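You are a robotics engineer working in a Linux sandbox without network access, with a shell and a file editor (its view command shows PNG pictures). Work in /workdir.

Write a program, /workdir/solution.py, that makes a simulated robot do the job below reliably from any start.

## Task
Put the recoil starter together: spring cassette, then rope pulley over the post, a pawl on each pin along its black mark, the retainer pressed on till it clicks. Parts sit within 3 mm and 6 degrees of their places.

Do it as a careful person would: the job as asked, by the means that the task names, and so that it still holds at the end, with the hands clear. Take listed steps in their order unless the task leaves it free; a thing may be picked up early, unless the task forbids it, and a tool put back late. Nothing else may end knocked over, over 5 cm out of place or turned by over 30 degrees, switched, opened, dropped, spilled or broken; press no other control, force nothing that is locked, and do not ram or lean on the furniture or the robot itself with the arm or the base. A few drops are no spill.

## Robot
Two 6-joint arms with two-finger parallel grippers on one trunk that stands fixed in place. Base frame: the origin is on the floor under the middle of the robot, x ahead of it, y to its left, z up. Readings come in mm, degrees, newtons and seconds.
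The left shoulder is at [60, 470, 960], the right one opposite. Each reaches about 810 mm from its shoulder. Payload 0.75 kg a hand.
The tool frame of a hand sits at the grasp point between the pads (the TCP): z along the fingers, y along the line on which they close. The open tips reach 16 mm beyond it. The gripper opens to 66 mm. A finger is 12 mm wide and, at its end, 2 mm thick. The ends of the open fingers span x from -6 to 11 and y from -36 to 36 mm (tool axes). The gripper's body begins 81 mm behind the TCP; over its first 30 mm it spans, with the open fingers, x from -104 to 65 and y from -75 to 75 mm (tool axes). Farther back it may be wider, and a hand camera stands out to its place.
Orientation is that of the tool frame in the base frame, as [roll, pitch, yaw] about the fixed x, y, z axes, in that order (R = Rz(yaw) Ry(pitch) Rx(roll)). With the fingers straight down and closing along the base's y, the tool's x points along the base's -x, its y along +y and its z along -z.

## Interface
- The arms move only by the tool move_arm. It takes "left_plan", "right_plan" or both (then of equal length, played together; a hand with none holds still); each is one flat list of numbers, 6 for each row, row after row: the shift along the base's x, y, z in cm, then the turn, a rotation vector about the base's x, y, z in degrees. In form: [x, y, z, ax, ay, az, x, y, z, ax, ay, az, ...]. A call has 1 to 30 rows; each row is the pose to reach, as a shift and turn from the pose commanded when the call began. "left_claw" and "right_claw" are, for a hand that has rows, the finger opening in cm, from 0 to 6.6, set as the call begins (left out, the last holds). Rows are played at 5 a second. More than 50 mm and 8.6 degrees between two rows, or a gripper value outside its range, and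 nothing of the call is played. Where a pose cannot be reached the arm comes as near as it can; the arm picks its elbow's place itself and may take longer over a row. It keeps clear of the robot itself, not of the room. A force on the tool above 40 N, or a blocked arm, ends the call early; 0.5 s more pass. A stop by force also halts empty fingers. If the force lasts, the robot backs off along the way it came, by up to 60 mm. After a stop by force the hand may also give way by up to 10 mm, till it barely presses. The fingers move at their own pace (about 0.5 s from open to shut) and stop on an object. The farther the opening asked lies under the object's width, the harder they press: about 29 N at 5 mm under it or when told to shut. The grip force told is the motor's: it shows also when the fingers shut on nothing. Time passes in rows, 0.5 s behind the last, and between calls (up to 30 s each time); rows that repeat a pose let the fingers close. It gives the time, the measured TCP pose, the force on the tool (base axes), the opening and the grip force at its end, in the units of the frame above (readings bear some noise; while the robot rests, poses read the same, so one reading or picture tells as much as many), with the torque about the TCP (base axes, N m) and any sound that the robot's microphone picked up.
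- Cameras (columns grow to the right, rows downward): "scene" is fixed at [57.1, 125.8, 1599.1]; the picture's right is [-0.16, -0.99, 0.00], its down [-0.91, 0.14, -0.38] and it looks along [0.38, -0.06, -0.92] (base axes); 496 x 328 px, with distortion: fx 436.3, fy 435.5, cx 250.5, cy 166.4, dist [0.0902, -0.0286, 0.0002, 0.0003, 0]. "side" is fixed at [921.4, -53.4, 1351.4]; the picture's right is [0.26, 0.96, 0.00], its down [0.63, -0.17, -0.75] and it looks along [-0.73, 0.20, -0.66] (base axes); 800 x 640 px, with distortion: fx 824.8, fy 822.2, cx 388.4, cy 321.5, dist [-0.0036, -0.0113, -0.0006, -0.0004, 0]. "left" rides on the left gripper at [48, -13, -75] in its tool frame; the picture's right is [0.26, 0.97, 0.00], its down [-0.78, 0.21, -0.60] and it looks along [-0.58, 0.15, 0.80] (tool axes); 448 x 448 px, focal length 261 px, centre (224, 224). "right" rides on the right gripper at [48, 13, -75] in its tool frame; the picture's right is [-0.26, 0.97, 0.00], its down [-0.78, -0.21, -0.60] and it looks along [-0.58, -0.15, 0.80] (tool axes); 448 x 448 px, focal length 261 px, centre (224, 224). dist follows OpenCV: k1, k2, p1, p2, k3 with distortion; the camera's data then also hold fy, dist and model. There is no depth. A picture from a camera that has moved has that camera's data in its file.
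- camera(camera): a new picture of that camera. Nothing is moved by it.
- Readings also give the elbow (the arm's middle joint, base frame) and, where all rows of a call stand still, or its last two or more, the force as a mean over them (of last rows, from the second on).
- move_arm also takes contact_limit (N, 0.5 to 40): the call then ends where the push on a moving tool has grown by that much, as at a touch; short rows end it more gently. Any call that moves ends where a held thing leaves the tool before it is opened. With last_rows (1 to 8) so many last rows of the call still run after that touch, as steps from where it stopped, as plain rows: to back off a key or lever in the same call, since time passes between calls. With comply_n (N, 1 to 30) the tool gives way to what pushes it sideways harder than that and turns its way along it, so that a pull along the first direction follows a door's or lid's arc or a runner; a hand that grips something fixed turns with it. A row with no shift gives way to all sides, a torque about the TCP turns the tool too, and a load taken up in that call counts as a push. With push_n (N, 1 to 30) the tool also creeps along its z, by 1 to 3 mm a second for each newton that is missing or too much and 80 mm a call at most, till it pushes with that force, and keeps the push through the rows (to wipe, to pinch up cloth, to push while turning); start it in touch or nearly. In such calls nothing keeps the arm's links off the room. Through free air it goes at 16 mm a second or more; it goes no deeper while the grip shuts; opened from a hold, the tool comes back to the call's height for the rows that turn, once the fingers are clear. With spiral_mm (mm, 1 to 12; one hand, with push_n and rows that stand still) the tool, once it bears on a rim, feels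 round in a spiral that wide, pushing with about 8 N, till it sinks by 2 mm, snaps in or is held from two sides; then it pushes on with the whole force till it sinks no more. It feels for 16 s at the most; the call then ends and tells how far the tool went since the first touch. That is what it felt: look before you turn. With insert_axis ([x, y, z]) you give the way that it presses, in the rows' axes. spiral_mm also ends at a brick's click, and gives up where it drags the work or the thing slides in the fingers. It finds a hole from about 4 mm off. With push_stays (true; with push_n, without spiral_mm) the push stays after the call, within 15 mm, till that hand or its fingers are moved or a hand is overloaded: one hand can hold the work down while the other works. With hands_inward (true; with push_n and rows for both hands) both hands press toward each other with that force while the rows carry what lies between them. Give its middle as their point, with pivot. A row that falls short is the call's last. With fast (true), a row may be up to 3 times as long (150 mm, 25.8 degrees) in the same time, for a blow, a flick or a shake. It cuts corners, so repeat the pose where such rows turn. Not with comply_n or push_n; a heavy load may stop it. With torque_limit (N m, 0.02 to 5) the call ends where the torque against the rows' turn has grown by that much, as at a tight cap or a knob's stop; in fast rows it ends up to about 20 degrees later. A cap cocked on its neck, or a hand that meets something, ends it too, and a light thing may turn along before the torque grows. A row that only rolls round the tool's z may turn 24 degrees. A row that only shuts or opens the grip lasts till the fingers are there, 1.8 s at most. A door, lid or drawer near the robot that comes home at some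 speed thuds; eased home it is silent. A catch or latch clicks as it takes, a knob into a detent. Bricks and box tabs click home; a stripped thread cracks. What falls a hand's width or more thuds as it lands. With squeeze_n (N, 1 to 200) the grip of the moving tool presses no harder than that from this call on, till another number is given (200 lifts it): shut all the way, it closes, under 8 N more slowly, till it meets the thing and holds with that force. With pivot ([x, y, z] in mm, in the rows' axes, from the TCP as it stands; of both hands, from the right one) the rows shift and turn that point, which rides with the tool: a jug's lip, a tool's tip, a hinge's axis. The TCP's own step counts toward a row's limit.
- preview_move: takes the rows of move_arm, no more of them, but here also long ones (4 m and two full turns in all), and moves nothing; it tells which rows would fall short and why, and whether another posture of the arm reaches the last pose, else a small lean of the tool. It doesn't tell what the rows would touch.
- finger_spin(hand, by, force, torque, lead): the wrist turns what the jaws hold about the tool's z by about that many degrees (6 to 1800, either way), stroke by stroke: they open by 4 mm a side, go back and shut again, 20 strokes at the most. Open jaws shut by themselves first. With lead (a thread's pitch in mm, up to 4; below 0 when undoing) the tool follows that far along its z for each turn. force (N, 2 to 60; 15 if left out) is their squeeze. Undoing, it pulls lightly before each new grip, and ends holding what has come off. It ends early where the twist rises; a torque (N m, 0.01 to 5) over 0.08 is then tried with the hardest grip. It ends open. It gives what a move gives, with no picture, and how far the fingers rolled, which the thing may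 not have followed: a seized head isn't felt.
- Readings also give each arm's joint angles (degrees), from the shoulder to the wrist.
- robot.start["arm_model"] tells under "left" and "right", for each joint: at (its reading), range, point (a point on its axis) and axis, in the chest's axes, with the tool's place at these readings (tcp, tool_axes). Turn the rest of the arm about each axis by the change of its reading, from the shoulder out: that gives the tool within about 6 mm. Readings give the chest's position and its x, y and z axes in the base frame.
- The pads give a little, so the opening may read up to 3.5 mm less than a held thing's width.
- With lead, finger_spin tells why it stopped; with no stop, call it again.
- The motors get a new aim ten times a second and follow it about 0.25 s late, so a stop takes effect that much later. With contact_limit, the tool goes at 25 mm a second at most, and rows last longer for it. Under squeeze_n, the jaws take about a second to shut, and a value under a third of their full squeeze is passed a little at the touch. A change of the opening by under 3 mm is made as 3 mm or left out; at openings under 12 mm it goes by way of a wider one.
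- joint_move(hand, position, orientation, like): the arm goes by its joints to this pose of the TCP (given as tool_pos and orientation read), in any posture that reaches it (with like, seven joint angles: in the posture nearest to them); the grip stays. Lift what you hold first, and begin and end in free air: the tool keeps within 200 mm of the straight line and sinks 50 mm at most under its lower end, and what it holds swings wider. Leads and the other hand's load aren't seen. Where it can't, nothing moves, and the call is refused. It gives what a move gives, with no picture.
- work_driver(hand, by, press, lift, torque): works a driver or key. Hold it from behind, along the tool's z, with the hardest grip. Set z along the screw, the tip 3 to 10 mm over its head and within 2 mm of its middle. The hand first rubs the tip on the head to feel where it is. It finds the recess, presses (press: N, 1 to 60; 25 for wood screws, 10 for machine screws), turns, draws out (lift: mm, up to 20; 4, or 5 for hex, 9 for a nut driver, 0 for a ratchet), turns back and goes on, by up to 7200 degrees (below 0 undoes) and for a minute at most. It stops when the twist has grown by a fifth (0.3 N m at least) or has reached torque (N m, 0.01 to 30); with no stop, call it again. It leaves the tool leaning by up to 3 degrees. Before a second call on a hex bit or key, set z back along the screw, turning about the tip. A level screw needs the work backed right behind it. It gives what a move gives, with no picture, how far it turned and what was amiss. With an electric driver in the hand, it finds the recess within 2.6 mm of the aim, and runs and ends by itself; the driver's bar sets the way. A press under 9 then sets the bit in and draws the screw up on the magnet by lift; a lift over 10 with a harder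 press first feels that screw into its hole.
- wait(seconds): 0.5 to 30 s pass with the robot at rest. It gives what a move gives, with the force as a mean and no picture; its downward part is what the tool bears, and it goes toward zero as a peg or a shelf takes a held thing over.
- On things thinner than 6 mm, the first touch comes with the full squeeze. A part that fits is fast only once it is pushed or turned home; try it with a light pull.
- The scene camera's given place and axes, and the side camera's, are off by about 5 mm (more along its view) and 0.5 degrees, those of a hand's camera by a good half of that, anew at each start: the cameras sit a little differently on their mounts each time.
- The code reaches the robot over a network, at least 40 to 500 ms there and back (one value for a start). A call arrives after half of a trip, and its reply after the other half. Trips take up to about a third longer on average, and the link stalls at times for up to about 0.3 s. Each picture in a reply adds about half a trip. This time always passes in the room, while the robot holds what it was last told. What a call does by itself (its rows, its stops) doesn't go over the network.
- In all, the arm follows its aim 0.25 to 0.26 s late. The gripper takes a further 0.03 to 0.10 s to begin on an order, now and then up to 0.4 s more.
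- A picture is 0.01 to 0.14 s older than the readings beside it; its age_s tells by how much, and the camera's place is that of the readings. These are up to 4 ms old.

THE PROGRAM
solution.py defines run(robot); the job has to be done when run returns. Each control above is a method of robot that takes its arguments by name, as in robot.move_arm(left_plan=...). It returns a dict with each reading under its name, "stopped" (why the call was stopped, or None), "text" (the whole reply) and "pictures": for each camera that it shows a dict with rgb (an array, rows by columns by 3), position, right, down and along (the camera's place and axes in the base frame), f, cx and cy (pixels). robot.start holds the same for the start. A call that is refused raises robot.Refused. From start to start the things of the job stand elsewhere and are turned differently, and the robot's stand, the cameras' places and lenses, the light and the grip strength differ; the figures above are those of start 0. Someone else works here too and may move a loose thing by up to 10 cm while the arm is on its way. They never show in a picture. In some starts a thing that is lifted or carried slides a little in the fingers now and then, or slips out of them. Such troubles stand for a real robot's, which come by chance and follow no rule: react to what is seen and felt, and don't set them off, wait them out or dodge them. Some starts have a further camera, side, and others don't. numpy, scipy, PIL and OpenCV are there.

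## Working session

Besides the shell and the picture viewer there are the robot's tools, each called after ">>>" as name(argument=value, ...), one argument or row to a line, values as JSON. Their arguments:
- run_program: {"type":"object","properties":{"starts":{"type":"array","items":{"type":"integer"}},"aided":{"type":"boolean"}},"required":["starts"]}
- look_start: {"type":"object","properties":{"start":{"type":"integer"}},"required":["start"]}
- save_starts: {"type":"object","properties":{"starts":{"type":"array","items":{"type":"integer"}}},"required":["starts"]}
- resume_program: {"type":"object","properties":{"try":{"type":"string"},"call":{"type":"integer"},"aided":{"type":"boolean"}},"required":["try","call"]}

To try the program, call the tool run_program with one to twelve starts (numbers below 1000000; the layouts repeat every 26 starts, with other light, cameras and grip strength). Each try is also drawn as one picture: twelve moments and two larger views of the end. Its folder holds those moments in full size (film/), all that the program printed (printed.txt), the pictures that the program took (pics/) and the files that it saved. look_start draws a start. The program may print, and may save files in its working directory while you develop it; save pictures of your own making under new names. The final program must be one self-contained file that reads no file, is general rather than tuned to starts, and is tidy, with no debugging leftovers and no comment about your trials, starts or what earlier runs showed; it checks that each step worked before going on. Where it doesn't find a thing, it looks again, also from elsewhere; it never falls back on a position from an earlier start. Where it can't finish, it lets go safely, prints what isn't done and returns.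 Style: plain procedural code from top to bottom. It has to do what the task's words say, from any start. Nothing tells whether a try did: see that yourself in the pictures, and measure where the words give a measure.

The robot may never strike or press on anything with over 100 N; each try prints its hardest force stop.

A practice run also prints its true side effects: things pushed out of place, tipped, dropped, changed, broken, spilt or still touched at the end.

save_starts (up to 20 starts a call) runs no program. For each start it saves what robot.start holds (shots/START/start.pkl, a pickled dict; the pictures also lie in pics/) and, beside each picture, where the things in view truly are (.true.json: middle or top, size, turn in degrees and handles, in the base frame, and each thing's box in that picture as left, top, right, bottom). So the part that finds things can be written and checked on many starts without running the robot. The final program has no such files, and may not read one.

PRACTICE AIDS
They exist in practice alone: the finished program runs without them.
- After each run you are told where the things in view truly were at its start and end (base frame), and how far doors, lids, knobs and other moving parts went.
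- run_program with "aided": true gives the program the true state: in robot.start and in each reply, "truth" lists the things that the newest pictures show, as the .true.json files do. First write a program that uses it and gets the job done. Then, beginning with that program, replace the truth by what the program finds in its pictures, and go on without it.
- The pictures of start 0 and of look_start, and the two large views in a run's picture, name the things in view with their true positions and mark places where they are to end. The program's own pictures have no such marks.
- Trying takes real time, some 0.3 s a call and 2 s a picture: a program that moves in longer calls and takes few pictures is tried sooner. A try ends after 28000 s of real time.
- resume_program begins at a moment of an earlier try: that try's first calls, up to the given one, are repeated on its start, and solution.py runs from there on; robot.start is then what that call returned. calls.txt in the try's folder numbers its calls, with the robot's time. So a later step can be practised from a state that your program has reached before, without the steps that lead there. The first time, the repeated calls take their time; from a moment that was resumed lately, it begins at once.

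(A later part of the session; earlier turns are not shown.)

```bash
cd /workdir; cat src/f_look.py
```

```text
# ------------------------------------------------------------------ keeping track of things

ON_BENCH, ASKEW = doubts(10, 10, 1.0, 0.7, 0.7, 10), doubts(10, 10, 10, 12, 12, 12)
ALL_YAWS = {"housing": range(-6, 9, 3), "pulley": range(-90, 90, 9), "pawl": range(-180, 180, 12)}
NEAR_YAWS = {"housing": range(-6, 9, 3), "pulley": range(-12, 13, 6), "pawl": range(-18, 19, 6)}
RADIUS = {"housing": 66, "cassette": 28, "pulley": 39, "pawl": 15, "retainer": 21}
CLUTTER = {"bottle": [(42, 194)], "funnel": [(50, 25), (34, 55), (14, 102)], "carton": [(60, 72)]}

# the share of a thing's edges that a picture has to confirm: where it is expected, and anywhere else
SEEN, CLEAR = 0.55, {"cassette": 0.72, "pulley": 0.75, "pawl": 0.8, "retainer": 0.68}


def new_world(robot):
    """Each thing has a pose, if known. A seated part also has its base and its place on that."""
    things = [SimpleNamespace(kind=kind, pose=None, base=None, place=None, measured=False, home=None)
              for kind in ("housing", "cassette", "pulley", "pawl", "pawl", "retainer")]
    return SimpleNamespace(robot=robot, arms=[new_arm(robot, side) for side in SHOULDER], things=things,
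                           cameras=[name for name in ("scene", "side") if name in robot.start["pictures"]],
                           housing=things[0], pulley=things[2], clutter=np.zeros((0, 5)), misses=[], stands=[],
                           failures=0, chance=np.random.default_rng(0))


def loose(world, kind):
    held = [arm.grasp.thing for arm in world.arms if arm.grasp]
    return [thing for thing in world.things
            if thing.kind == kind and thing.base is None and all(thing is not other for other in held)]


def seated(world, kind=None):
    return [thing for thing in world.things if thing.base is not None and kind in (None, thing.kind)]


def seats(world, kind):
    """Where a part may go: its base, and its place on that."""
    if kind != "pawl":
        return [(world.housing, pose((0, 0, SEAT[kind]), yaw)) for yaw in range(0, 360, 15)]
    taken = [pawl.place for pawl in seated(world, "pawl")]
    return [(world.pulley, pin) for pin in PINS if all(apart(pin, place) > 10 for place in taken)]


def pin_of(pawl):
    return min(PINS, key=lambda pin: apart(pin, pawl.place))


def off_mark(pawl):
    return yaw_of(inv(pin_of(pawl)) @ pawl.place)


def lies_flat(frame):
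    return lean_of(frame) < 5 and abs(frame[2, 3] - BENCH_HEIGHT) < 4


def place_housing(world, frame):
    """Note the housing's pose, and with it those of the parts on it."""
    world.housing.pose, world.housing.measured = frame, True
    for thing in seated(world):
        thing.pose = thing.base.pose @ thing.place


def distance(arm, spot):
    return norm(spot[:2] - SHOULDER[arm.side][:2])


def handiest_arm(world, spot):
    return min(world.arms, key=lambda arm: distance(arm, spot) - 90 * arm.calibrated)


def use(world, arm):
    """Get the other arm out of the way, and this one calibrated."""
    if not arm.calibrated:
        calibrate(world, arm)
    for other in world.arms:
        if other is not arm:
            park(world, other)


def sweep(world):
    """Pictures of the hands' cameras from high over the bench."""
    pictures = []
    for arm in world.arms:
        out = np.sign(SHOULDER[arm.side][1])
        for x, y, yaw in ((300, 330, -40), (330, 150, -30), (440, 150, -30), (440, 150, -110)):
            travel(world, arm, pose((x, out * y, 960), out * yaw, 190))
            pictures.append(hand_picture(arm))
        park(world, arm)
    return pictures


def survey(world, thorough=False):
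    """Find the housing, the clutter and the loose parts from afar, with the arms out of the way."""
    for arm in world.arms:
        park(world, arm)
    fixed = [prepare(world.robot.camera(camera=name)["pictures"][name])
             for name in world.cameras]
    pictures = fixed + (sweep(world) if thorough else [])
    housing = world.housing
    sightings = [(picture, spot) for picture in pictures
                 for _, spot in peaks(likeness(picture, "housing"), 100, 0.95, 1)]
    if not sightings:
        if thorough:
            raise Failure("the housing is not to be seen")
        return survey(world, True)
    picture, spot = sightings[0]
    if not (housing.measured and norm(spot - housing.pose[:2, 3]) < 28):
        place_housing(world, pose((*spot, BENCH_HEIGHT), handle_yaw(picture, spot)))
        housing.measured = False
    for picture, spot in sightings:
        if norm(housing.pose[:2, 3] - spot) < 45:
            picture.camera = pose((*housing.pose[:2, 3] - spot, 0)) @ picture.camera

    free = within(housing.pose[:2, 3], 430) & ~within(housing.pose[:2, 3], 72)
    votes = [clutter_likeness(behind(picture, ("housing", housing.pose))) for picture in fixed]
    world.clutter, apart_from = np.zeros((0, 5)), ~within(housing.pose[:2, 3], 95)
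    for name, shape in CLUTTER.items():
        for _, spot in peaks(sum(vote[name] for vote in votes) * apart_from, 100, 0.15, 2 if name == "carton" else 1):
            solids = [(*spot, radius, BENCH_HEIGHT + top, -np.inf) for radius, top in shape]
            world.clutter = np.vstack([world.clutter, solids])
            apart_from &= ~within(spot, 100)
            free &= ~within(spot, 45)
            note(' clutter', name, spot, _)

    for kind in ("pulley", "retainer", "cassette", "pawl"):
        scores = np.max([likeness(picture, kind) * (0.75 if k else 1) for k, picture in enumerate(pictures)], 0)
        for missed, spot in world.misses:
            scores[within(spot, 22)] *= 0.6 if missed == kind else 1
        for thing in loose(world, kind):
            found = peaks(scores * free, 25, 0.1, 1)
            note(' survey', kind, found)
            thing.pose, thing.measured = pose((*found[0][1], BENCH_HEIGHT)) if found else None, False
            if found:
                free &= ~within(found[0][1], RADIUS[kind] + 5)


def viewpoint(world, arm, spot, turn=0, back=55, height=85):
    """An easy pose from which the arm's camera sees a spot. turn is counted from the
    direction in which the arm reaches out to the spot."""
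    yaw = bearing(spot - SHOULDER[arm.side][:2]) + turn
    points, solids, options = hand_points(WIDE_OPEN), cylinders(world.things), []
    for aside, tilt, farther in product(range(-150, 180, 30), range(-30, 40, 10), (0, 40, 80, 130, 190)):
        place = spot - (back + farther) * heading(yaw + aside)
        tool = pose((*place, BENCH_HEIGHT + height + 0.45 * farther), yaw + aside, 180 - tilt)
        _, down, depth = carry_points(inv(tool @ arm.mount), (*spot, BENCH_HEIGHT))
        price = strain(arm, tool) / 3 + (aside / 45) ** 2 + farther / 40 + 12 * (down / depth - 0.1) ** 2
        if price < np.inf and -0.5 < down / depth < 0.6:
            options.append((price, tool))
    for _, tool in sorted(options, key=lambda option: option[0]):
        if clearance(world, tool, points, solids) > 14:
            return tool
    raise Failure(f"the {arm.side} camera cannot get a view of {np.round(spot)}")


def look_at(world, arm, spot, *view):
    travel(world, arm, viewpoint(world, arm, spot, *view))
    if arm.opening < WIDE_OPEN - 1:
        set_opening(arm, WIDE_OPEN)
    return hand_picture(arm)


def sight_housing(world, picture, doubt, rises=(0,)):
    """The housing's pose in a picture, or None. It is sought where it was, then farther off."""
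    known = world.housing.pose

    def near(guess, span):
        parts = [(thing.kind, guess @ inv(known) @ thing.pose) for thing in seated(world)]
        return wide_fit(behind(picture, *parts), "housing", guess, span, doubt, NEAR_YAWS["housing"])

    best = near(known, 14)
    if best[1] < 0.7:
        for _, spot in peaks(likeness(picture, "housing") * within(known[:2, 3], 170), 60, 0.3, 2):
            for rise in rises:
                best = best_fit([best, near(pose((*spot, known[2, 3] + rise), yaw_of(known)), 14)])
    if apart(best[0], known) > 2:
        best = near(best[0], 1.2)
    note('  housing q', best[1], to_vector(inv(known) @ best[0]) if best[1] else '')
    return best[0] if best[1] > SEEN else None


def solve_arm(arm, mount, views):
    """Fit the arm's joint offsets, its camera's mount and the housing's pose to its views,
    each of them joint angles and the housing's pose in the camera. Gives that pose and the misfit."""
    spread = np.array([0.2, 0.4, 0.4, 3, 3, 3, 0.5, 0.5, 0.7, 0.3, 0.3, 0.3])
    first = level(forward(arm.side, views[0][0]) @ mount @ views[0][1])

    def errors(x):
        camera, housing, result = mount @ from_vector(x[6:12]), first @ pose(x[12:15], x[15]), []
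        for q, seen in views:
            error = to_vector(inv(housing) @ forward(arm.side, q + x[:6]) @ camera @ seen)
            error[5] = between_vents(error[5])
            result += [*error / (0.3, 0.3, 0.4, 0.15, 0.15, 0.15) * 190 / norm(seen[:3, 3])]
        return np.r_[result, x[:12] / spread]

    solution = least_squares(errors, np.zeros(16))
    arm.offsets, arm.mount = solution.x[:6], mount @ from_vector(solution.x[6:12])
    return first @ pose(solution.x[12:15], solution.x[15]), np.abs(solution.fun[:-12]).max()


def between_vents(angle):
    """The housing looks the same every 15 degrees."""
    return (angle + 7.5) % 15 - 7.5


def calibrate(world, arm):
    """Learn how the hand truly stands, from views of the housing from several sides."""
    for other in world.arms:
        if other is not arm:
            park(world, other)
    pictures, views = [], []
    known = world.housing.pose if world.housing.measured else None
    for view in [(0, 85, 130), (65, 60, 100), (-65, 60, 100), (0, 45, 90)] * 3:
        picture = look_at(world, arm, world.housing.pose[:2, 3], *view)
        keep('cal', arm, picture)
        pictures.append(picture)
        seen = sight_housing(world, picture, doubts(20, 20, 20, 4, 4, 10), (0, -9, 9))
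        if seen is None:
            survey(world)
            continue
        mount, quality = find_mount(arm, pictures[-4:])
        mount = mount if quality > 0.6 else arm.given_mount
        views.append((arm.joints, inv(picture.camera) @ seen))
        housing, misfit = solve_arm(arm, mount, views)
        if misfit > 4:
            views = views[-1:]
            housing, misfit = solve_arm(arm, mount, views)
        agreed = pose((*housing[:2, 3], BENCH_HEIGHT), yaw_of(housing))
        if known is not None and apart(known, housing) < 35:
            agreed = pose(known[:3, 3], yaw_of(housing) + between_vents(yaw_of(known) - yaw_of(housing)))
        arm.base = agreed @ inv(housing)
        place_housing(world, agreed @ pose(yaw=15 * round(wrap(yaw_of(world.housing.pose) - yaw_of(agreed)) / 15)))
        note('view', len(views), arm.offsets, housing[:3, 3], yaw_of(housing), 'misfit', misfit, 'base', agreed[:3, 3] - housing[:3, 3], yaw_of(arm.base))
        if len(views) >= 4 and quality > 0.6:
            arm.calibrated = True
            return
    raise Failure(f"the {arm.side} camera has not seen the housing well enough")


def find_housing(world):
    """Find the housing from afar, measure it from near by, and survey the bench from it."""
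    survey(world)
    arm = handiest_arm(world, world.housing.pose[:2, 3])
    if arm.calibrated:
        picture = look_at(world, arm, world.housing.pose[:2, 3], 0, 85, 130)
        seen = sight_housing(world, picture, doubts(20, 20, 2, 1, 1, 10))
        if seen is None:
            raise Failure("the housing is not where it was")
        place_housing(world, level(seen))
    else:
        calibrate(world, arm)
    survey(world)


def at_height(picture, frame, height):
    """An upright frame, slid along the line of sight to its known height."""
    sight = frame[:3, 3] - picture.camera[:3, 3]
    return pose(sight * (height - frame[2, 3]) / sight[2]) @ frame


def sight_pawl(picture, guess, span, yaws):
    """The pose of a pawl that sits on its pin, or None."""
    found, quality = wide_fit(picture, "pawl", guess, span, doubts(2, 2, 1, 0.7, 0.7, 8), yaws)
    note('  pawl on pin', quality, to_vector(inv(guess) @ found))
    return at_height(picture, level(found, 9), guess[2, 3]) if quality > SEEN + 0.1 else None


def turned_to(frame, sightings):
    """The pulley's frame, turned so that its pins lie under the pawls that were seen."""
    turns = [wrap(bearing((inv(frame) @ found)[:, 3]) - bearing(pin_of(pawl)[:, 3])) for pawl, found in sightings]
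    note('  by pawl', np.array(turns))
    return frame @ pose(yaw=np.mean(turns or [0]))


def sight_assembly(world, picture):
    """Measure the housing and what is on it; the pulley turns freely, and so do the pawls.
    Gives the pawls that were seen."""
    housing = sight_housing(world, picture, doubts(8, 8, 1, 0.5, 0.5, 5))
    if housing is None:
        world.housing.measured = False
        raise Failure("the housing is not where it was")
    place_housing(world, level(housing, 46))
    pulley, pawls = world.pulley, seated(world, "pawl")
    if pulley.base is None:
        return []
    picture, sightings = behind(picture, ("post", world.housing.pose)), []
    for pawl in pawls:
        found = sight_pawl(picture, pawl.pose, 4.8, range(-30, 31, 6))
        if found is not None:
            sightings.append((pawl, found))
            pawl.pose = found
    guess = turned_to(pulley.pose, sightings)
    view, doubt = behind(picture, *[("pawl", pawl.pose) for pawl in pawls]), doubts(1, 1, 0.7, 0.5, 0.5, 8)
    found, quality = wide_fit(view, "pulley", guess, 1.2, doubt, (0,) if pawls else range(-24, 25, 3))
    if not sightings and quality < 0.8:
        spun = wide_fit(view, "pulley", guess, 1.2, doubt, range(-90, 90, 3))
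        note('  pulley spun', spun[1], to_vector(inv(guess) @ spun[0]))
        found, quality = spun if spun[1] > quality + 0.1 else (found, quality)
    note('  pulley q', quality, to_vector(inv(guess) @ found))
    found = at_height(picture, level(found, 23), guess[2, 3]) if quality > SEEN else guess
    if len(sightings) == 2:
        found = turned_to(found, sightings)
    note('  pulley off', to_vector(inv(world.housing.pose) @ found)[:2], [np.round((inv(pin_of(pawl)) @ inv(found) @ frame)[:2, 3], 2) for pawl, frame in sightings])
    pulley.place = inv(world.housing.pose) @ found
    for pawl, frame in sightings:
        pawl.place = inv(found) @ frame
    place_housing(world, world.housing.pose)
    return [pawl for pawl, _ in sightings]


def sight_seated(world, picture, thing, base, place):
    """Whether a picture shows a part at this seat; if so, it counts as seated from now on."""
    target = pose((base.pose @ place)[:3, 3], yaw_of(thing.pose))
    if thing.kind == "pawl":
        picture = behind(picture, ("post", world.housing.pose))
    found, quality = wide_fit(picture, thing.kind, target, 4, doubts(3, 3, 2, 1.5, 1.5, 8),
                              ALL_YAWS.get(thing.kind, (0,)))
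    error = to_vector(inv(target) @ found)
    note('  CHECK', thing.kind, quality, error)
    if quality < CLEAR[thing.kind] - 0.1 or norm(error[:3]) > 2.7 or norm(error[3:5]) > 4:
        return False
    thing.pose = at_height(picture, level(found), target[2, 3])
    thing.base, thing.place = base, inv(base.pose) @ thing.pose
    return True


def sight_askew(picture, kind, spot):
    """Fit a part that may lie on or against something, anywhere along the line of sight to a spot."""
    middle = {"cassette": 8, "pulley": 22, "pawl": 5, "retainer": 5}[kind]
    point, fits = np.r_[spot, BENCH_HEIGHT + middle], []
    sight = picture.camera[:3, 3] - point
    cones = [(0, 360), (22, 60)] + [(48, 36)] * (kind != "pulley") + [(85, 30)] * (kind == "pawl")
    for (lean, step), height in product(cones, (0, 16, 32)):
        for way in range(0, 360, step):
            frame = pose(point + sight * height / sight[2], way, lean) @ pose((0, 0, -middle), -way)
            if frame[:3, 2] @ sight > 0.3 * norm(sight):
                found, quality = wide_fit(picture, kind, frame, 10, ASKEW, ALL_YAWS.get(kind, (0,)))
                shown = len(edges_in_view(picture, kind, found)[0])
                shown /= len(visible_edges(kind, (inv(found) @ picture.camera)[:3, 3]))
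                fits.append((found, quality * min(1, shown / 0.8)))
    return best_fit(fits)


def sight_loose(world, picture, kind, near):
    """The part of a kind, not yet noted as seated, that a picture shows nearest to a spot, or None."""
    def nearest(frame):
        return min(loose(world, kind), key=lambda thing: 100 if thing.pose is None else apart(thing.pose, frame))

    if norm(near - world.housing.pose[:2, 3]) < 75 and attempt(sight_assembly, world, picture):
        thing = nearest(world.housing.pose)
        if kind != "retainer" and thing.pose is not None and any(
                sight_seated(world, picture, thing, *seat) for seat in seats(world, kind)[:2]):
            return thing
    picture = behind(picture, *[(kind, thing.pose) for thing in seated(world, kind)])
    scores = likeness(picture, kind) * within(near, 140)
    for thing in world.things[1:]:
        if thing.measured and thing.base is None and thing.kind != kind:
            scores[within(thing.pose[:2, 3], RADIUS[thing.kind] / 2)] = 0
    for score, spot in sorted(peaks(scores, 22, 0.4, 3), key=lambda peak: norm(peak[1] - near)) + [(0, near)]:
        found, quality = wide_fit(picture, kind, pose((*spot, BENCH_HEIGHT)), 12, ON_BENCH, ALL_YAWS.get(kind, (0,)))
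        note('  sight', kind, spot, score, quality, found[:3, 3], yaw_of(found))
        if quality < CLEAR[kind] and score > 0.5:
            found, quality = sight_askew(picture, kind, spot)
            note('  ASKEW', quality, found[:3, 3], 'lean', lean_of(found), 'r', apart(found, world.housing.pose))
        if quality >= CLEAR[kind]:
            thing = nearest(found)
            thing.pose, thing.measured = level(found) if lies_flat(found) else found, True
            return thing
    return None


def find(world, kind):
    """A part of this kind, with its pose measured from near by. If it is not where it
    was thought to be, the bench is surveyed anew and the assembly is searched too."""
    for count in range(5):
        known = sorted((thing for thing in loose(world, kind) if thing.pose is not None),
                       key=lambda thing: (thing.home is None, apart(thing.pose, world.housing.pose)))
        known = known[world.failures // 2 % len(known):][:1] if known else []
        if known and known[0].measured:
            return known[0]
        for spot in [thing.pose[:2, 3] for thing in known + [world.housing] * (count % 2)]:
            arm = handiest_arm(world, spot)
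            use(world, arm)
            for turn in np.roll((0, 60, -60), world.failures // 2):
                picture = look_at(world, arm, spot, turn)
                keep('see_' + kind, arm, picture)
                thing = sight_loose(world, picture, kind, spot)
                if thing:
                    return thing
            world.misses.append((kind, spot))
        survey(world, thorough=count % 2 == 1)
    raise Failure(f"the {kind} is not to be found")
```

```bash
cd /workdir; sed -n 1,270p src/g_job.py
```

```text
# ------------------------------------------------------------------ planning

HOVER = 64.0                # things are carried this high, over the housing's post


def new_grip(shut, opening, width, tilt, risk, misfit=np.eye(4)):
    """A way to hold a part: the tool's pose on it before and after the fingers shut and draw
    it straight, the opening to come with, the width held and a price for its being unsure."""
    return SimpleNamespace(pose=misfit @ shut, shut=shut, opening=opening, width=width, tilt=tilt, risk=risk)


def grips(kind, to_seat=True):
    """The grips for a part. To be seated, a pawl is held across its head with its inner flank flat on a pad,
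    or the finger would not fit in beside the post. Else it may also be taken askew, or by its ends."""
    height, opening, width = {"cassette": (1.5, 66, 54.4), "pulley": (14.5, 66, 52.0),
                              "pawl": (3.5, 42, 10.5), "retainer": (6.0, 46, 20.5)}[kind]
    ways = [(0, spin, 0, width, 0) for spin in range(0, 360, 15)]
    if kind == "pawl":
        ways = [(skew / 18, spin + side * PAWL_TAPER, side * skew, width, (skew / 15) ** 2) for spin in (0, 180)
                for side, skew in ([(-1, 0)] if to_seat else product((-1, 1), (0, 22, 44)))]
        if not to_seat:
            ways += [(7.7, spin, 0, 26.0, 24) for spin in (85, 90, 95, 265, 270, 275)]
    holds = []
    for (along, spin, skew, width, risk), tilt in product(ways, range(-40, 55, 5)):
        slant = 5 * np.sin(np.radians(tilt))
        tips = (slant, 0, max(height, 1 + abs(slant))) if kind == "pawl" else (0, 0, height + abs(slant))
        shut = pose((along, 0, 0), spin) @ pose(tips, 0, 180 - tilt) @ pose(-FINGERTIP)
        holds.append(new_grip(shut, opening, width, tilt, risk, pose(yaw=skew)))
    return holds


def tight_grips(kind):
    """The grips for a part that lies askew or hemmed in, with the fingers only a little open.
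    A pawl may be rolled a little between the pads, or be held by its ends from far round its side."""
    rolls = [pose((0, 0, 4.5)) @ from_vector((0, 0, 0, roll, 0, 0)) @ pose((0, 0, -4.5)) for roll in (0, 20, -20)]
    holds = []
    for grip, roll, spare in product(grips(kind, False), rolls[:3 if kind == "pawl" else 1], (8, 14)):
        misfit = roll @ grip.pose @ inv(grip.shut)
        if grip.risk < 20:
            holds.append(new_grip(grip.shut, min(WIDE_OPEN, grip.width + spare + norm(to_vector(misfit)[3:]) / 4),
                                  grip.width, grip.tilt, grip.risk + lean_of(roll) / 10 + 10 / spare, misfit))
    for spin, tilt, depth, spare in product((90, 270), range(-70, 45, 5), (0, 1.5, 3), (8, 14)) if kind == "pawl" else ():
        shut = pose((7.7, 0, 4.5), spin, 180 - tilt) @ pose((0, 0, depth) - FINGERTIP)
        holds.append(new_grip(shut, 26 + spare, 26.0, tilt, 9 - depth + 10 / spare))
    return holds


def seat_price(world, arm, frame, grip, solids):
    """The cost of holding a part at its seat. The camera judges best from straight above,
    and an outstretched arm is unsteady."""
    elbow = joints_for(arm, raised(frame @ grip.pose, 30))[2]
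    return (cost(world, arm, frame @ grip.pose, HAND_POINTS, solids) + ((grip.tilt + 26) / 45) ** 2
            + (max(0, 58 - elbow) / 8) ** 2)


def seat_options(world, arm, thing):
    """For each grip that will do, the easiest seat: price, grip, base and place."""
    solids, options, known = cylinders(others(world, thing)), [], {}
    places = [(base, place, base.pose @ place) for base, place in seats(world, thing.kind)]
    sequel = [0] * len(places)
    if thing.kind == "pulley":
        sequel = [min(50, *(seat_price(world, other, frame @ PINS[0], grip, solids)
                            for other in world.arms for grip in grips("pawl")[::2])) for _, _, frame in places]
    for grip in grips(thing.kind):
        prices = []
        for (_, _, frame), extra in zip(places, sequel):
            key = tuple(np.round(frame @ grip.pose, 2).ravel())
            if key not in known:
                known[key] = seat_price(world, arm, frame, grip, solids)
            prices.append(known[key] + 2 * extra)
        if min(prices) < np.inf:
            options.append((min(prices) - 2 * min(sequel), grip, *places[np.argmin(prices)][:2]))
    return options


def pick_price(world, arm, thing, grip):
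    solids = cylinders(others(world, thing))
    return (cost(world, arm, thing.pose @ grip.pose, hand_points(grip.opening), solids) + grip.risk
            + 0.7 * (not arm.calibrated) + 2 * world.failures * world.chance.random())


def plan_rescue(world, thing):
    """Arm and grip for a part that lies askew or on top of something. The fingers have to fit
    in between what is around it, and should come down level with each other."""
    solids, options = cylinders(others(world, thing)), []
    with_bench = np.vstack([solids, (*thing.pose[:2, 3], 200, BENCH_HEIGHT, -np.inf)])
    faces = [thing.pose, thing.pose @ OTHER_FACE] if thing.kind == "pawl" else [thing.pose]
    for face, arm, grip in product(faces, world.arms, tight_grips(thing.kind)):
        tool = face @ grip.pose
        price = cost(world, arm, tool, HAND_POINTS, solids)
        if price < np.inf:
            gap = min(clearance(world, tool, hand_points(opening), with_bench)
                      for opening in np.linspace(grip.opening, grip.width + 2, 3))
            price += grip.risk + max(0, 2.5 - gap) ** 2 + (tool[2, 1] / 0.2) ** 2 + 2 * (not arm.calibrated)
            if gap > -1.5:
                options.append((price + 2 * world.failures * world.chance.random(), face, arm, grip))
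    if not options:
        raise Failure(f"no hand can get at the {thing.kind}")
    _, thing.pose, arm, grip = min(options, key=lambda option: option[0])
    note('RESCUE', _, arm.side, 'tilt', grip.tilt, 'open', grip.opening, grip.width, 'risk', grip.risk, 'z', (thing.pose @ grip.pose)[:3, 2], 'y', (thing.pose @ grip.pose)[:3, 1], 'gap', clearance(world, thing.pose @ grip.pose, hand_points(grip.opening), with_bench))
    return arm, grip, None, None


def free_spots(world, thing):
    """Spots with room for a part, where the bench is known to be: between the things on it."""
    corners = [other.pose[:2, 3] for other in world.things if other.pose is not None] + world.stands
    hull = cv2.convexHull(np.array(corners + list(world.clutter[:3, :2]), np.float32))
    solids = np.vstack([cylinders(others(world, thing)), world.clutter])
    return [spot for spot in GRID[::10, ::10].reshape(-1, 2)
            if cv2.pointPolygonTest(hull, tuple(map(float, spot)), True) > RADIUS[thing.kind] - 15
            and (norm(solids[:, :2] - spot, axis=1) - solids[:, 2]).min() > RADIUS[thing.kind] + 28]


def resting_place(world, arm):
    """Where an arm can put back what it holds: where that came from, or near there.
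    If the hand cannot lean back far enough to lay it flat, it has to topple the rest of the way."""
    thing, grasp = arm.grasp.thing, arm.grasp
    points, solids = hand_points(grasp.width + 16, (thing.kind, grasp.pose)), cylinders(others(world, thing))
    rest = min(0, 35 - np.degrees(np.arcsin(grasp.pose[0, 2])))
    attitude = inv(grasp.pose) @ pose(FINGERTIP, 0, rest) @ pose(-FINGERTIP) @ grasp.pose
    home = thing.home[:2, 3]
    frames = [pose((*spot, BENCH_HEIGHT), yaw_of(thing.home) + turn) @ attitude
              for spot in [home] + sorted(free_spots(world, thing), key=lambda spot: norm(spot - home))[:40]
              for turn in range(0, 360, 30)]
    return min(frames, key=lambda frame: cost(world, arm, frame @ inv(grasp.pose), points, solids)
               + norm(frame[:2, 3] - home) / 30)


def plan_relay(world, thing, endings):
    """The easiest way to set a part down where an arm can take it on to its seat."""
    solids, spots, best = cylinders(others(world, thing)), free_spots(world, thing), (np.inf,)
    for arm, (finisher, options) in product(world.arms, endings):
        picks = sorted(((pick_price(world, arm, thing, grip), grip) for grip in grips(thing.kind, False)),
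                       key=lambda pick: pick[0])[:12]
        options = sorted(options, key=lambda option: option[0])[:12]
        if not options or picks[0][0] + options[0][0] > best[0]:
            continue
        spots.sort(key=lambda spot: max(distance(arm, spot) - 40, distance(finisher, spot), 480)
                   + 0.1 * norm(spot - thing.pose[:2, 3]))
        for spot, yaw in product(spots[:12:2], range(0, 360, 20)):
            frame = pose((*spot, BENCH_HEIGHT), yaw)
            first, grip = min(((price + strain(arm, frame @ grip.shut), grip) for price, grip in picks),
                              key=lambda leg: leg[0])
            second, last = min(((option[0] + strain(finisher, frame @ option[1].pose), option[1])
                                for option in options), key=lambda leg: leg[0])
            price = first / 2 + min(second, 30 + distance(finisher, spot) / 20) + 0.7 * (not finisher.calibrated)
            if price < best[0] and all(clearance(world, frame @ hold.shut, hand_points(hold.opening), solids) > 10
                                       for hold in (grip, last)):
                best = price, arm, grip, None, frame
    return best


def plan(world, thing):
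    """The next move of a part: arm, grip, base and place; without a base, a stop on the bench."""
    endings = [(arm, seat_options(world, arm, thing)) for arm in world.arms]
    moves = [(price + pick_price(world, arm, thing, grip), arm, grip, base, place)
             for arm, options in endings for price, grip, base, place in options]
    best = min(moves, key=lambda option: option[0], default=(np.inf,))
    easiest = min([option[0] for _, options in endings for option in options], default=np.inf)
    if best[0] > easiest + 6:
        relay = plan_relay(world, thing, endings)
        note(' direct', best[0], 'relay', relay[0], 'easiest', easiest)
        best = relay if relay[0] + 3 < best[0] else best
    if best[0] == np.inf:
        raise Failure(f"no arm can bring the {thing.kind} to its seat")
    note('PLAN', thing.kind, best[0], best[1].side, 'tilt', best[2].tilt, 'w', best[2].width, 'relay' if best[3] is None else 'seat', best[4][:2, 3], joints_for(best[1], thing.pose @ best[2].pose))
    return best[1:]


# ------------------------------------------------------------------ handling a part

def held_pose(arm):
    return tool_of(arm) @ arm.grasp.pose


def holding(arm):
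    return arm.grasp is not None and abs(arm.opening - arm.grasp.width) < 1 + 0.07 * arm.grasp.width


def rise(arm, height=HOVER):
    """Lift the fingertips, or the underside of what they hold, to a height over the bench."""
    tool = tool_of(arm)
    lowest = held_pose(arm)[2, 3] if arm.grasp else carry_points(tool, FINGERTIP)[2] - 2
    if BENCH_HEIGHT + height - lowest > 3:
        move(arm, raised(tool, BENCH_HEIGHT + height - lowest), step=9)


def take(world, arm, thing, grip):
    """Come down on a part, looking on the way, grip it and lift it."""
    thing.measured = False
    set_opening(arm, grip.opening)
    travel(world, arm, raised(thing.pose @ grip.pose, max(35, BENCH_HEIGHT + HOVER - thing.pose[2, 3])))
    flat = lies_flat(thing.pose)
    for height, span in ((22, 18), (0, 5)):
        picture = behind(hand_picture(arm), ("post", world.housing.pose))
        keep('over_' + thing.kind, arm, picture)
        guess = raised(thing.pose, BENCH_HEIGHT - thing.pose[2, 3]) if flat else thing.pose
        found, quality = wide_fit(picture, thing.kind, guess, span, ON_BENCH if flat else 3 * ASKEW,
                                  NEAR_YAWS.get(thing.kind, (0,)))
        note('  over', quality, to_vector(inv(thing.pose) @ found), found[2, 3] - BENCH_HEIGHT)
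        if quality < SEEN:
            raise Failure(f"the {thing.kind} is not where it was")
        thing.pose = level(found) if flat else found
        goal = thing.pose @ grip.pose
        move(arm, raised(goal, height + 14), raised(goal, height + 2), step=8)
    settle(arm, raised(goal, 2))
    if lower(arm, goal, FINGERTIP, beyond=0 if flat else 0.7) > 4:
        raise Failure(f"the fingers do not get down beside the {thing.kind}")
    note('  grip at', miss(arm, arm.joints, goal, FINGERTIP))
    in_hand = inv(tool_of(arm)) @ thing.pose
    in_hand[1, 3] = inv(grip.shut)[1, 3]
    if thing.kind == "pawl":
        in_hand[:3, :3] = inv(grip.shut)[:3, :3]
    for squeeze in (6 if thing.kind == "pawl" else 200, 200):
        set_opening(arm, 0, squeeze_n=squeeze)
        note('  shut', arm.opening, miss(arm, arm.joints, goal, FINGERTIP))
    arm.grasp = SimpleNamespace(thing=thing, pose=in_hand, prior=in_hand, width=grip.width)
    if flat or thing.home is None:
        thing.home = thing.pose
        world.stands.append(thing.pose[:2, 3])
    note('  width', arm.opening)
    if not holding(arm):
        raise Failure(f"the fingers have missed the {thing.kind}")
    rise(arm)
    picture = hand_picture(arm)
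    keep('held_' + thing.kind, arm, picture)
    sight_held(arm, picture)


def sight_held(arm, picture):
    """Measure how the part lies in the fingers. It may have slid along the pads, or tipped between them."""
    grasp, tool = arm.grasp, tool_of(arm)
    kind, guess, yaw = grasp.thing.kind, tool @ grasp.prior, bearing(grasp.prior[1, :2]) - 90
    if not holding(arm):
        raise Failure(f"the {kind} has slipped out of the fingers")

    def seek(doubt, slides, drops):
        return best_fit([close_fit(picture, kind, guess, doubt, guess @ pose((*slide * heading(yaw), -drop)))
                         for slide, drop in product(slides, drops)])

    spin = 12 if kind == "pulley" else 3
    found, quality = seek(doubts(2.5, 0.6, 0.7, 1, 1, spin, yaw=yaw), (0, 2, -2), (0,))
    note('  held', quality, to_vector(inv(guess @ pose(yaw=yaw)) @ found @ pose(yaw=yaw)))
    if quality < 0.88:
        slid = seek(doubts(4, 0.6, 3, 1, 6, spin, yaw=yaw), (0, 3, -3, 6, -6), (0, 3, -3, 6))
        note('  loose', slid[1], to_vector(inv(guess @ pose(yaw=yaw)) @ slid[0] @ pose(yaw=yaw)))
        if slid[1] > quality + 0.12:
            found, quality = slid
            grasp.prior = inv(tool) @ found
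    if quality < 0.4:
        keep('heldbad_' + kind, arm, picture)
        raise Failure(f"the {kind} lies badly in the fingers")
    grasp.pose = inv(tool) @ found


def aim(world, arm, base, place):
    """From one picture of both the part and its seat: the tool pose at which it sits."""
    picture, kind = hand_picture(arm), arm.grasp.thing.kind
    keep('aim_' + kind, arm, picture)
    sight_held(arm, picture)
    sight_assembly(world, behind(picture, (kind, held_pose(arm))))
    target = base.pose @ place
    if kind != "pawl":
        target = pose(target[:3, 3], yaw_of(held_pose(arm)))
    return target @ inv(arm.grasp.pose)


def release(arm, spread=16.0):
    """Open the fingers by so much and lift them away."""
    thing = arm.grasp.thing
```

```bash
cd /workdir; sed -n 271,520p src/g_job.py; cat dry.py; cat q.sh; cat ed.py
```

```text
    thing.pose, thing.measured, arm.grasp = level(held_pose(arm)), False, None
    set_opening(arm, min(WIDE_OPEN, arm.opening + spread))
    keep('open_' + thing.kind, arm, hand_picture(arm))
    rise(arm, max(HOVER, thing.pose[2, 3] - BENCH_HEIGHT + 30))
    set_opening(arm, WIDE_OPEN)


def put_down(world, arm, frame):
    """Set the held part on the bench."""
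    goal = frame @ inv(arm.grasp.pose)
    travel(world, arm, raised(goal, HOVER))
    move(arm, raised(goal, 8), step=9)
    lower(arm, goal, arm.grasp.pose[:3, 3], beyond=2)
    relax(arm)
    release(arm)


def roll_to_mark(world, arm, place):
    """The pulley may have turned under the pawl that is held on its pin: roll the hand after it.
    Gives the pawl's height over its seat, as last seen."""
    for tries_left in (2, 1, 0):
        error = miss(arm, arm.joints, aim(world, arm, world.pulley, place), arm.grasp.pose[:3, 3])
        note('  ROLL', -error[5], 'height', -error[2])
        if -error[2] > 3.5 or abs(error[5]) < 2.2 or not tries_left:
            return -error[2]
        send(arm, [arm.command @ pose(yaw=np.clip(error[5], -7, 7) / tool_of(arm)[2, 2])] * 2)


def insert(world, arm, base, place):
    """Line the held part up over its post or pin and let it down; if it catches, try again."""
    kind, entry = arm.grasp.thing.kind, ENTRY[arm.grasp.thing.kind]
    travel(world, arm, raised(base.pose @ place @ inv(arm.grasp.pose), entry + 21))
    goal = aim(world, arm, base, place)
    move(arm, raised(goal, entry + 13), step=6)
    settle(arm, raised(goal, entry + 13), arm.grasp.pose[:3, 3], across=1.2)
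    for along, across in ((0, 0), (0, 0), (0.9, 0), (-0.9, 0), (0, 0.9), (0, -0.9), (1.8, 0), (-1.8, 0)):
        shift = pose(pose(yaw=yaw_of(goal))[:3, :3] @ (along, across, 0))
        for _ in range(4):
            move(arm, raised(shift @ goal, entry + 4), step=3)
            settle(arm, raised(shift @ goal, entry + 4), arm.grasp.pose[:3, 3], across=0.5, upright=1.6)
            goal = aim(world, arm, base, place)
            error = miss(arm, steady_joints(arm), shift @ goal, arm.grasp.pose[:3, 3])
            note('  lined', error)
            if norm(error[:2]) < 1 and norm(error[3:]) < 3:
                break
        height = lower(arm, shift @ goal, arm.grasp.pose[:3, 3], -1.3 if kind == "pawl" else 4, entry)
        note('  LOWERED', kind, height)
        if kind == "pawl":
            height = roll_to_mark(world, arm, place)
        if height < {"pawl": 3.5, "retainer": 5}.get(kind, 2.5):
            return
        move(arm, raised(tool_of(arm), entry + 4 - height), step=4, free=False)
        goal = aim(world, arm, base, place)
    raise Failure(f"the {kind} does not go on")


def pinched_span(tool):
    """From where to where, across the fingers, a pawl reaches in between the pads of a tool on it."""
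    rim = teardrop(PAWL_HEAD, PAWL_TIP, PAWL_LENGTH, count=60)[0]
    x, y, z = (carry_points(inv(tool), [(*point, z) for point in rim for z in (5, 7, 9)]) - FINGERTIP).T
    between = y[(np.abs(x) < 5.4) & (z < 0)]
    return between.min(), between.max()


def plan_pinch(world, pawl):
    """Arm, tool pose on the pulley and opening with which to swing a pawl toward its mark."""
    solids, options = cylinders(others(world, pawl)), []
    post = cylinders([SimpleNamespace(kind="post", pose=world.housing.pose)])
    for grip, skew in product(grips("pawl"), (0, 15, -15, 30, -30, 45, -45)):
        ahead = 2.5 + max(grip.pose[0, 2], -5 * grip.pose[0, 2])
        tool = pose((PAWL_LENGTH, 0, 1), skew) @ pose((ahead, 0, 0), PAWL_TAPER) @ grip.pose
        low, high = pinched_span(tool)
        tool = tool @ pose((0, (low + high) / 2, 0))
        for arm, most in product(world.arms, (30, 18, 9)):
            swing = np.clip(off_mark(pawl), -most, most)
            opening = high - low + 2 * (PAWL_LENGTH * abs(np.sin(np.radians(swing))) + 2.5)
            place = pin_of(pawl) @ pose(yaw=off_mark(pawl) - swing) @ tool
            price = seat_price(world, arm, world.pulley.pose @ place @ inv(grip.pose), grip, solids)
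            if price < np.inf:
                gap = clearance(world, world.pulley.pose @ place, hand_points(opening), post)
                price += (4 / gap if gap > 1 else np.inf) + (skew / 20) ** 2 + 2 * arm.parked - abs(swing) / 4
                options.append((price, arm, place, opening))
    best = min(options, key=lambda option: option[0], default=(np.inf,))
    if best[0] == np.inf:
        raise Failure("no arm can get at the pawl's tip")
    note('PINCH', best[0], best[1].side, best[3], 'yaw', yaw_of(inv(pin_of(pawl)) @ best[2]), joints_for(best[1], world.pulley.pose @ best[2]))
    return best[1:]


def turn_to_mark(world, pawl):
    """Swing a pawl round its pin: the fingers close gently on its tip, over the mark's."""
    arm, place, opening = plan_pinch(world, pawl)
    use(world, arm)
    travel(world, arm, raised(world.pulley.pose @ place, 26))
    for height, across in ((16, 1.2), (8, 0.6), (0, 0.5)):
        picture = hand_picture(arm)
        keep('pinch_pawl', arm, picture)
        sight_assembly(world, picture)
        set_opening(arm, opening)
        goal = raised(world.pulley.pose @ place, height)
        move(arm, goal, step=4)
        settle(arm, goal, across=across, upright=1.5)
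    note('  pinch at', to_vector(inv(goal) @ tool_of(arm)))
    set_opening(arm, 0, squeeze_n=6)
    note('  pinched', arm.opening)
    set_opening(arm, opening)
    rise(arm)
    set_opening(arm, WIDE_OPEN)


def inspect_pawls(world):
    """See both pawls on their pins, and give the one that lies farther off its mark."""
    spot, pawls = world.housing.pose[:2, 3], seated(world, "pawl")
    arm = min(world.arms, key=lambda arm: distance(arm, spot) + 150 * arm.parked)
    use(world, arm)
    for turn in (0, 50, -50, 0):
        picture = look_at(world, arm, spot, turn, 20, 85)
        keep('inspect_pawl', arm, picture)
        seen = sight_assembly(world, picture)
        note('  MARKS', len(seen), np.array([off_mark(pawl) for pawl in pawls]))
        if len(seen) == 2:
            return max(pawls, key=lambda pawl: abs(off_mark(pawl)))
        for pawl in pawls:
            if all(pawl is not other for other in seen):
                picture = behind(picture, ("post", world.housing.pose))
                found = sight_pawl(picture, world.pulley.pose @ pin_of(pawl), 2.4, range(-120, 121, 8))
                if found is not None:
                    pawl.place = inv(world.pulley.pose) @ found
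        place_housing(world, world.housing.pose)
    for pawl in pawls:
        if all(pawl is not other for other in seen):
            pawl.base, pawl.measured = None, False
    raise Failure("a pawl is not on its pin")


def align_pawls(world):
    for count in range(8):
        pawl = inspect_pawls(world)
        if abs(off_mark(pawl)) < 3 + 0.3 * count:
            return
        turn_to_mark(world, pawl)
    raise Failure("a pawl does not come to lie along its mark")


def press_home(arm):
    """Press the held retainer straight down, harder and harder, until it clicks.
    Each joint is led by as much as it gives under that push."""
    start = backward(arm.side, arm.command)
    lead = -effects(arm, arm.joints, arm.grasp.pose[:3, 3])[2] * GIVE
    commands = [forward(arm.side, start + lead * push) for push in range(0, 70, 5)]
    for count in range(1, len(commands)):
        if arm.clicked or arm.reply[arm.side + "_force"][2] > 32:
            break
        send(arm, [commands[count]] * 2)
        note('  push', count, carry_points(held_pose(arm), (0, 0, 0)), arm.reply[arm.side + '_force'], arm.clicked)
    send(arm, commands[count - 1::-1])
    if not arm.clicked:
        raise Failure("the retainer does not click")


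def check_seat(world, arm, thing, base, place):
    """Look at a part that has been let go."""
    picture = hand_picture(arm)
    keep('after_' + thing.kind, arm, picture)
    sight_assembly(world, behind(picture, (thing.kind, thing.pose)))
    if not sight_seated(world, picture, thing, base, place):
        raise Failure(f"the {thing.kind} is not to be seen at its place")


# ------------------------------------------------------------------ the job

def recover(world, arm):
    """After a mishap, put back what a hand still holds and lift the hand clear."""
    for thing in world.things[1:]:
        thing.measured = False
    if arm.parked:
        return
    set_opening(arm, 0 if holding(arm) else min(WIDE_OPEN, arm.opening + 16))
    if holding(arm) and arm.grasp.thing.base is None:
        rise(arm)
        if not world.housing.measured:
            survey(world)
        put_down(world, arm, resting_place(world, arm))
    elif holding(arm):
        release(arm)
    elif arm.grasp:
        arm.grasp.thing.pose = pose((*held_pose(arm)[:2, 3], BENCH_HEIGHT))
    arm.grasp = None
    rise(arm)


def let_go(world, arm):
    """Set down what a hand holds right where it is."""
    if holding(arm):
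        frame = held_pose(arm)
        lower(arm, raised(tool_of(arm), BENCH_HEIGHT - frame[2, 3]), arm.grasp.pose[:3, 3], beyond=2)
        release(arm)
    arm.grasp = None
    rise(arm)


def install(world, kind):
    """Bring a part of this kind to its seat, if need be with stops on the bench."""
    if not world.housing.measured:
        find_housing(world)
    for _ in range(8):
        thing = find(world, kind)
        if thing.base is not None:
            return
        arm, grip, base, place = (plan if lies_flat(thing.pose) else plan_rescue)(world, thing)
        if not arm.calibrated:
            calibrate(world, arm)
            continue
        if kind == "retainer" and base is not None:
            align_pawls(world)
        use(world, arm)
        take(world, arm, thing, grip)
        if base is not None:
            break
        put_down(world, arm, resting_place(world, arm) if place is None else place)
    else:
        raise Failure(f"the {kind} cannot be brought within reach")
    arm.clicked = False
    insert(world, arm, base, place)
    if kind == "retainer":
        press_home(arm)
        thing.base, thing.place = base, place
    if kind != "pawl":
        relax(arm)
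    release(arm, 3.3 if kind == "pawl" else 16)
    check_seat(world, arm, thing, base, place)


def to_do(world):
    return [thing.kind for thing in sorted(world.things[1:], key=lambda thing: SEAT[thing.kind]) if thing.base is None]


def run(robot):
    world = new_world(robot)
    while to_do(world) and world.failures < 6:
        if attempt(install, world, to_do(world)[0]):
            world.failures = 0
        else:
            world.failures += 1
            for arm in world.arms:
                attempt(recover, world, arm) or attempt(let_go, world, arm)
    for arm in world.arms:
        attempt(park, world, arm)
    print("Not done: " + ", ".join(to_do(world)) if to_do(world) else "The starter is assembled.")
import sys,pickle,json,glob,time,re,numpy as np
import solution as s
from solution import *
from builtins import print
np.set_printoptions(precision=0,suppress=True,linewidth=200)
def truth(n):
    seen={}
    for f in glob.glob(f'shots/{n}/pics/*.true.json'):
        for t in json.load(open(f))['things']: seen[(t['name'],tuple(t['centre']))]=t
    return list(seen.values())
class R:
    class Refused(Exception): pass
def dry(n,shift=None,when=None,verbose=False):
    robot=R(); robot.start=pickle.load(open(f'shots/{n}/start.pkl','rb'))
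    world=s._new_world(robot); T=truth(n); pawls=[t for t in world.things if t.kind=='pawl']; clut=[]
    for t in T:
        c=np.array(t['centre'][:2]); y=t.get('yaw',0); nm=t['name']
        if nm=='starter housing': world.housing.pose=pose((*(c-15.5*heading(y+90)),702),y)
        if nm=='spring cassette': world.things[1].pose=pose((*c,702))
        if nm=='rope pulley': world.pulley.pose=pose((*c,702),y+90-12+0)
        if nm=='retainer': world.things[5].pose=pose((*c,702))
        if nm=='starter pawl': pawls.pop().pose=pose((*(c-7.7*heading(y+90)),702),y+90)
        for k,key in (('fuel bottle','bottle'),('funnel','funnel'),('hose clips carton','carton')):
            if nm==k: clut+=[(*c,r,702+top,-np.inf) for r,top in CLUTTER[key]]
    world.clutter=np.array(clut).reshape(-1,5)
    rows=[0]
    box=[pose((*t['centre'][:2],702),t['yaw']) for t in T if t['name']=='hose clips carton']; worst=[99]
    def follow(arm,path,free=True):
        for q in path:
            for b in box:
                P=carry_points(inv(b)@tool_at(arm,q),hand_points(arm.opening,arm.grasp and (arm.grasp.thing.kind,arm.grasp.pose)))
                worst[0]=min(worst[0],(np.abs(P)-(60,50,70)).max(1).min())
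        arm.joints=np.clip(path[-1],*FULL_RANGE); arm.command=forward(arm.side,arm.joints); rows[0]+=len(path)+3
    def set_opening(arm,o,**k): arm.opening=o if o else W[0]
    W=[0]; take0=TAKE
    def take(world,arm,thing,grip): W[0]=grip.width; take0(world,arm,thing,grip)
    def calibrate(world,arm):
        for o in world.arms:
            if o is not arm: park(world,o)
        for v in [(0, 85, 130), (65, 60, 100), (-65, 60, 100), (0, 45, 90)]: s.look_at(world,arm,world.housing.pose[:2,3],*v)
        arm.calibrated=True; world.housing.measured=True
    def sight_loose(world,arm,p,kind,near):
        t=min(loose(world,kind),key=lambda t:norm(t.pose[:2,3]-near)); t.measured=True; return t
    def survey(world,thorough=False):
        for a in world.arms: park(world,a)
    def lower(arm,goal,*a,**k): follow(arm,[joints_for(arm,goal)]); return 0
    def check_seat(world,arm,thing,base,place): thing.base,thing.place=base,inv(base.pose)@thing.pose
    s.__dict__.update(follow=follow,set_opening=set_opening,take=take,calibrate=calibrate,sight_loose=sight_loose,survey=survey,lower=lower,check_seat=check_seat,
        relax=lambda a:0,hand_picture=lambda a:None,behind=lambda *a:None,keep=lambda *a:0,wide_fit=lambda p,k,g,*a:(g,1),sight_held=lambda *a:0,
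        sight_assembly=lambda w,p:seated(w,'pawl'),press_home=lambda a:0,settle=lambda arm,goal,*a,**k:follow(arm,[joints_for(arm,goal)]),sight_housing=lambda w,p,d:w.housing.pose)
    s.NOTES.clear(); t0=time.process_time(); out='ok'
    try:
        for k in range(5):
            if when==k: place_housing(world,pose((*shift,0))@world.housing.pose)
            if k==4:
                for pawl in seated(world,'pawl'):
                    keepp=pawl.place; pawl.place=pawl.place@pose(yaw=7)
                    try: s.plan_pinch(world,pawl)
                    except Failure as e: s.note('PLAN nopinch')
                    pawl.place=keepp
            s._install(world,to_do(world)[0])
        for a in world.arms: park(world,a)
    except Failure as e: out='FAIL '+str(e)
    print(n,out,'housing',world.housing.pose[:2,3],'rows',rows[0],'cpu',round(time.process_time()-t0),'carton',round(worst[0]),'ways',[l.split()[1] for l in s.NOTES if l.startswith('    way') and int(l.split()[1])>7])
    for l in s.NOTES:
        if verbose and l.startswith(('PLAN','PINCH')): print('    ',re.sub(r'(\d)\.\d+',r'\1',re.sub(' +',' ',l)))
    sys.stdout.flush()
TAKE=s.take
if __name__=='__main__':
    for n in eval(sys.argv[1]): dry(n,verbose=True)
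#!/bin/bash
for r in "$@"; do echo "== $r"; grep -E '^(PLAN|DROP|RESCUE|  ASKEW|PRINT|INSTALL|PINCH|  (ROLL|MARKS|LOWERED|CHECK|UNSETTLED|width)|   HEARD|real|view 4)' runs/$r/notes.txt | tr -s ' ' | cut -c1-170; done
def sub(f,a,b):
    f='src/'+f; s=open(f).read(); assert s.count(a)==1,(f,a,s.count(a)); open(f,'w').write(s.replace(a,b))
def func(f,name,new):
    import re
    f='src/'+f; s=open(f).read()
    m=re.search(r'^def '+name+r'\(.*?(?=^\S|\Z)',s[:],re.S|re.M)
    a=m.start(); rest=s[a+4:]
    n=re.search(r'\n\n\n|\n*\Z',rest)
    b=a+4+n.start()
    s=s[:a]+new.strip('\n')+s[b:] if new.strip() else s[:a]+s[b+3:]
    open(f,'w').write(s)
```

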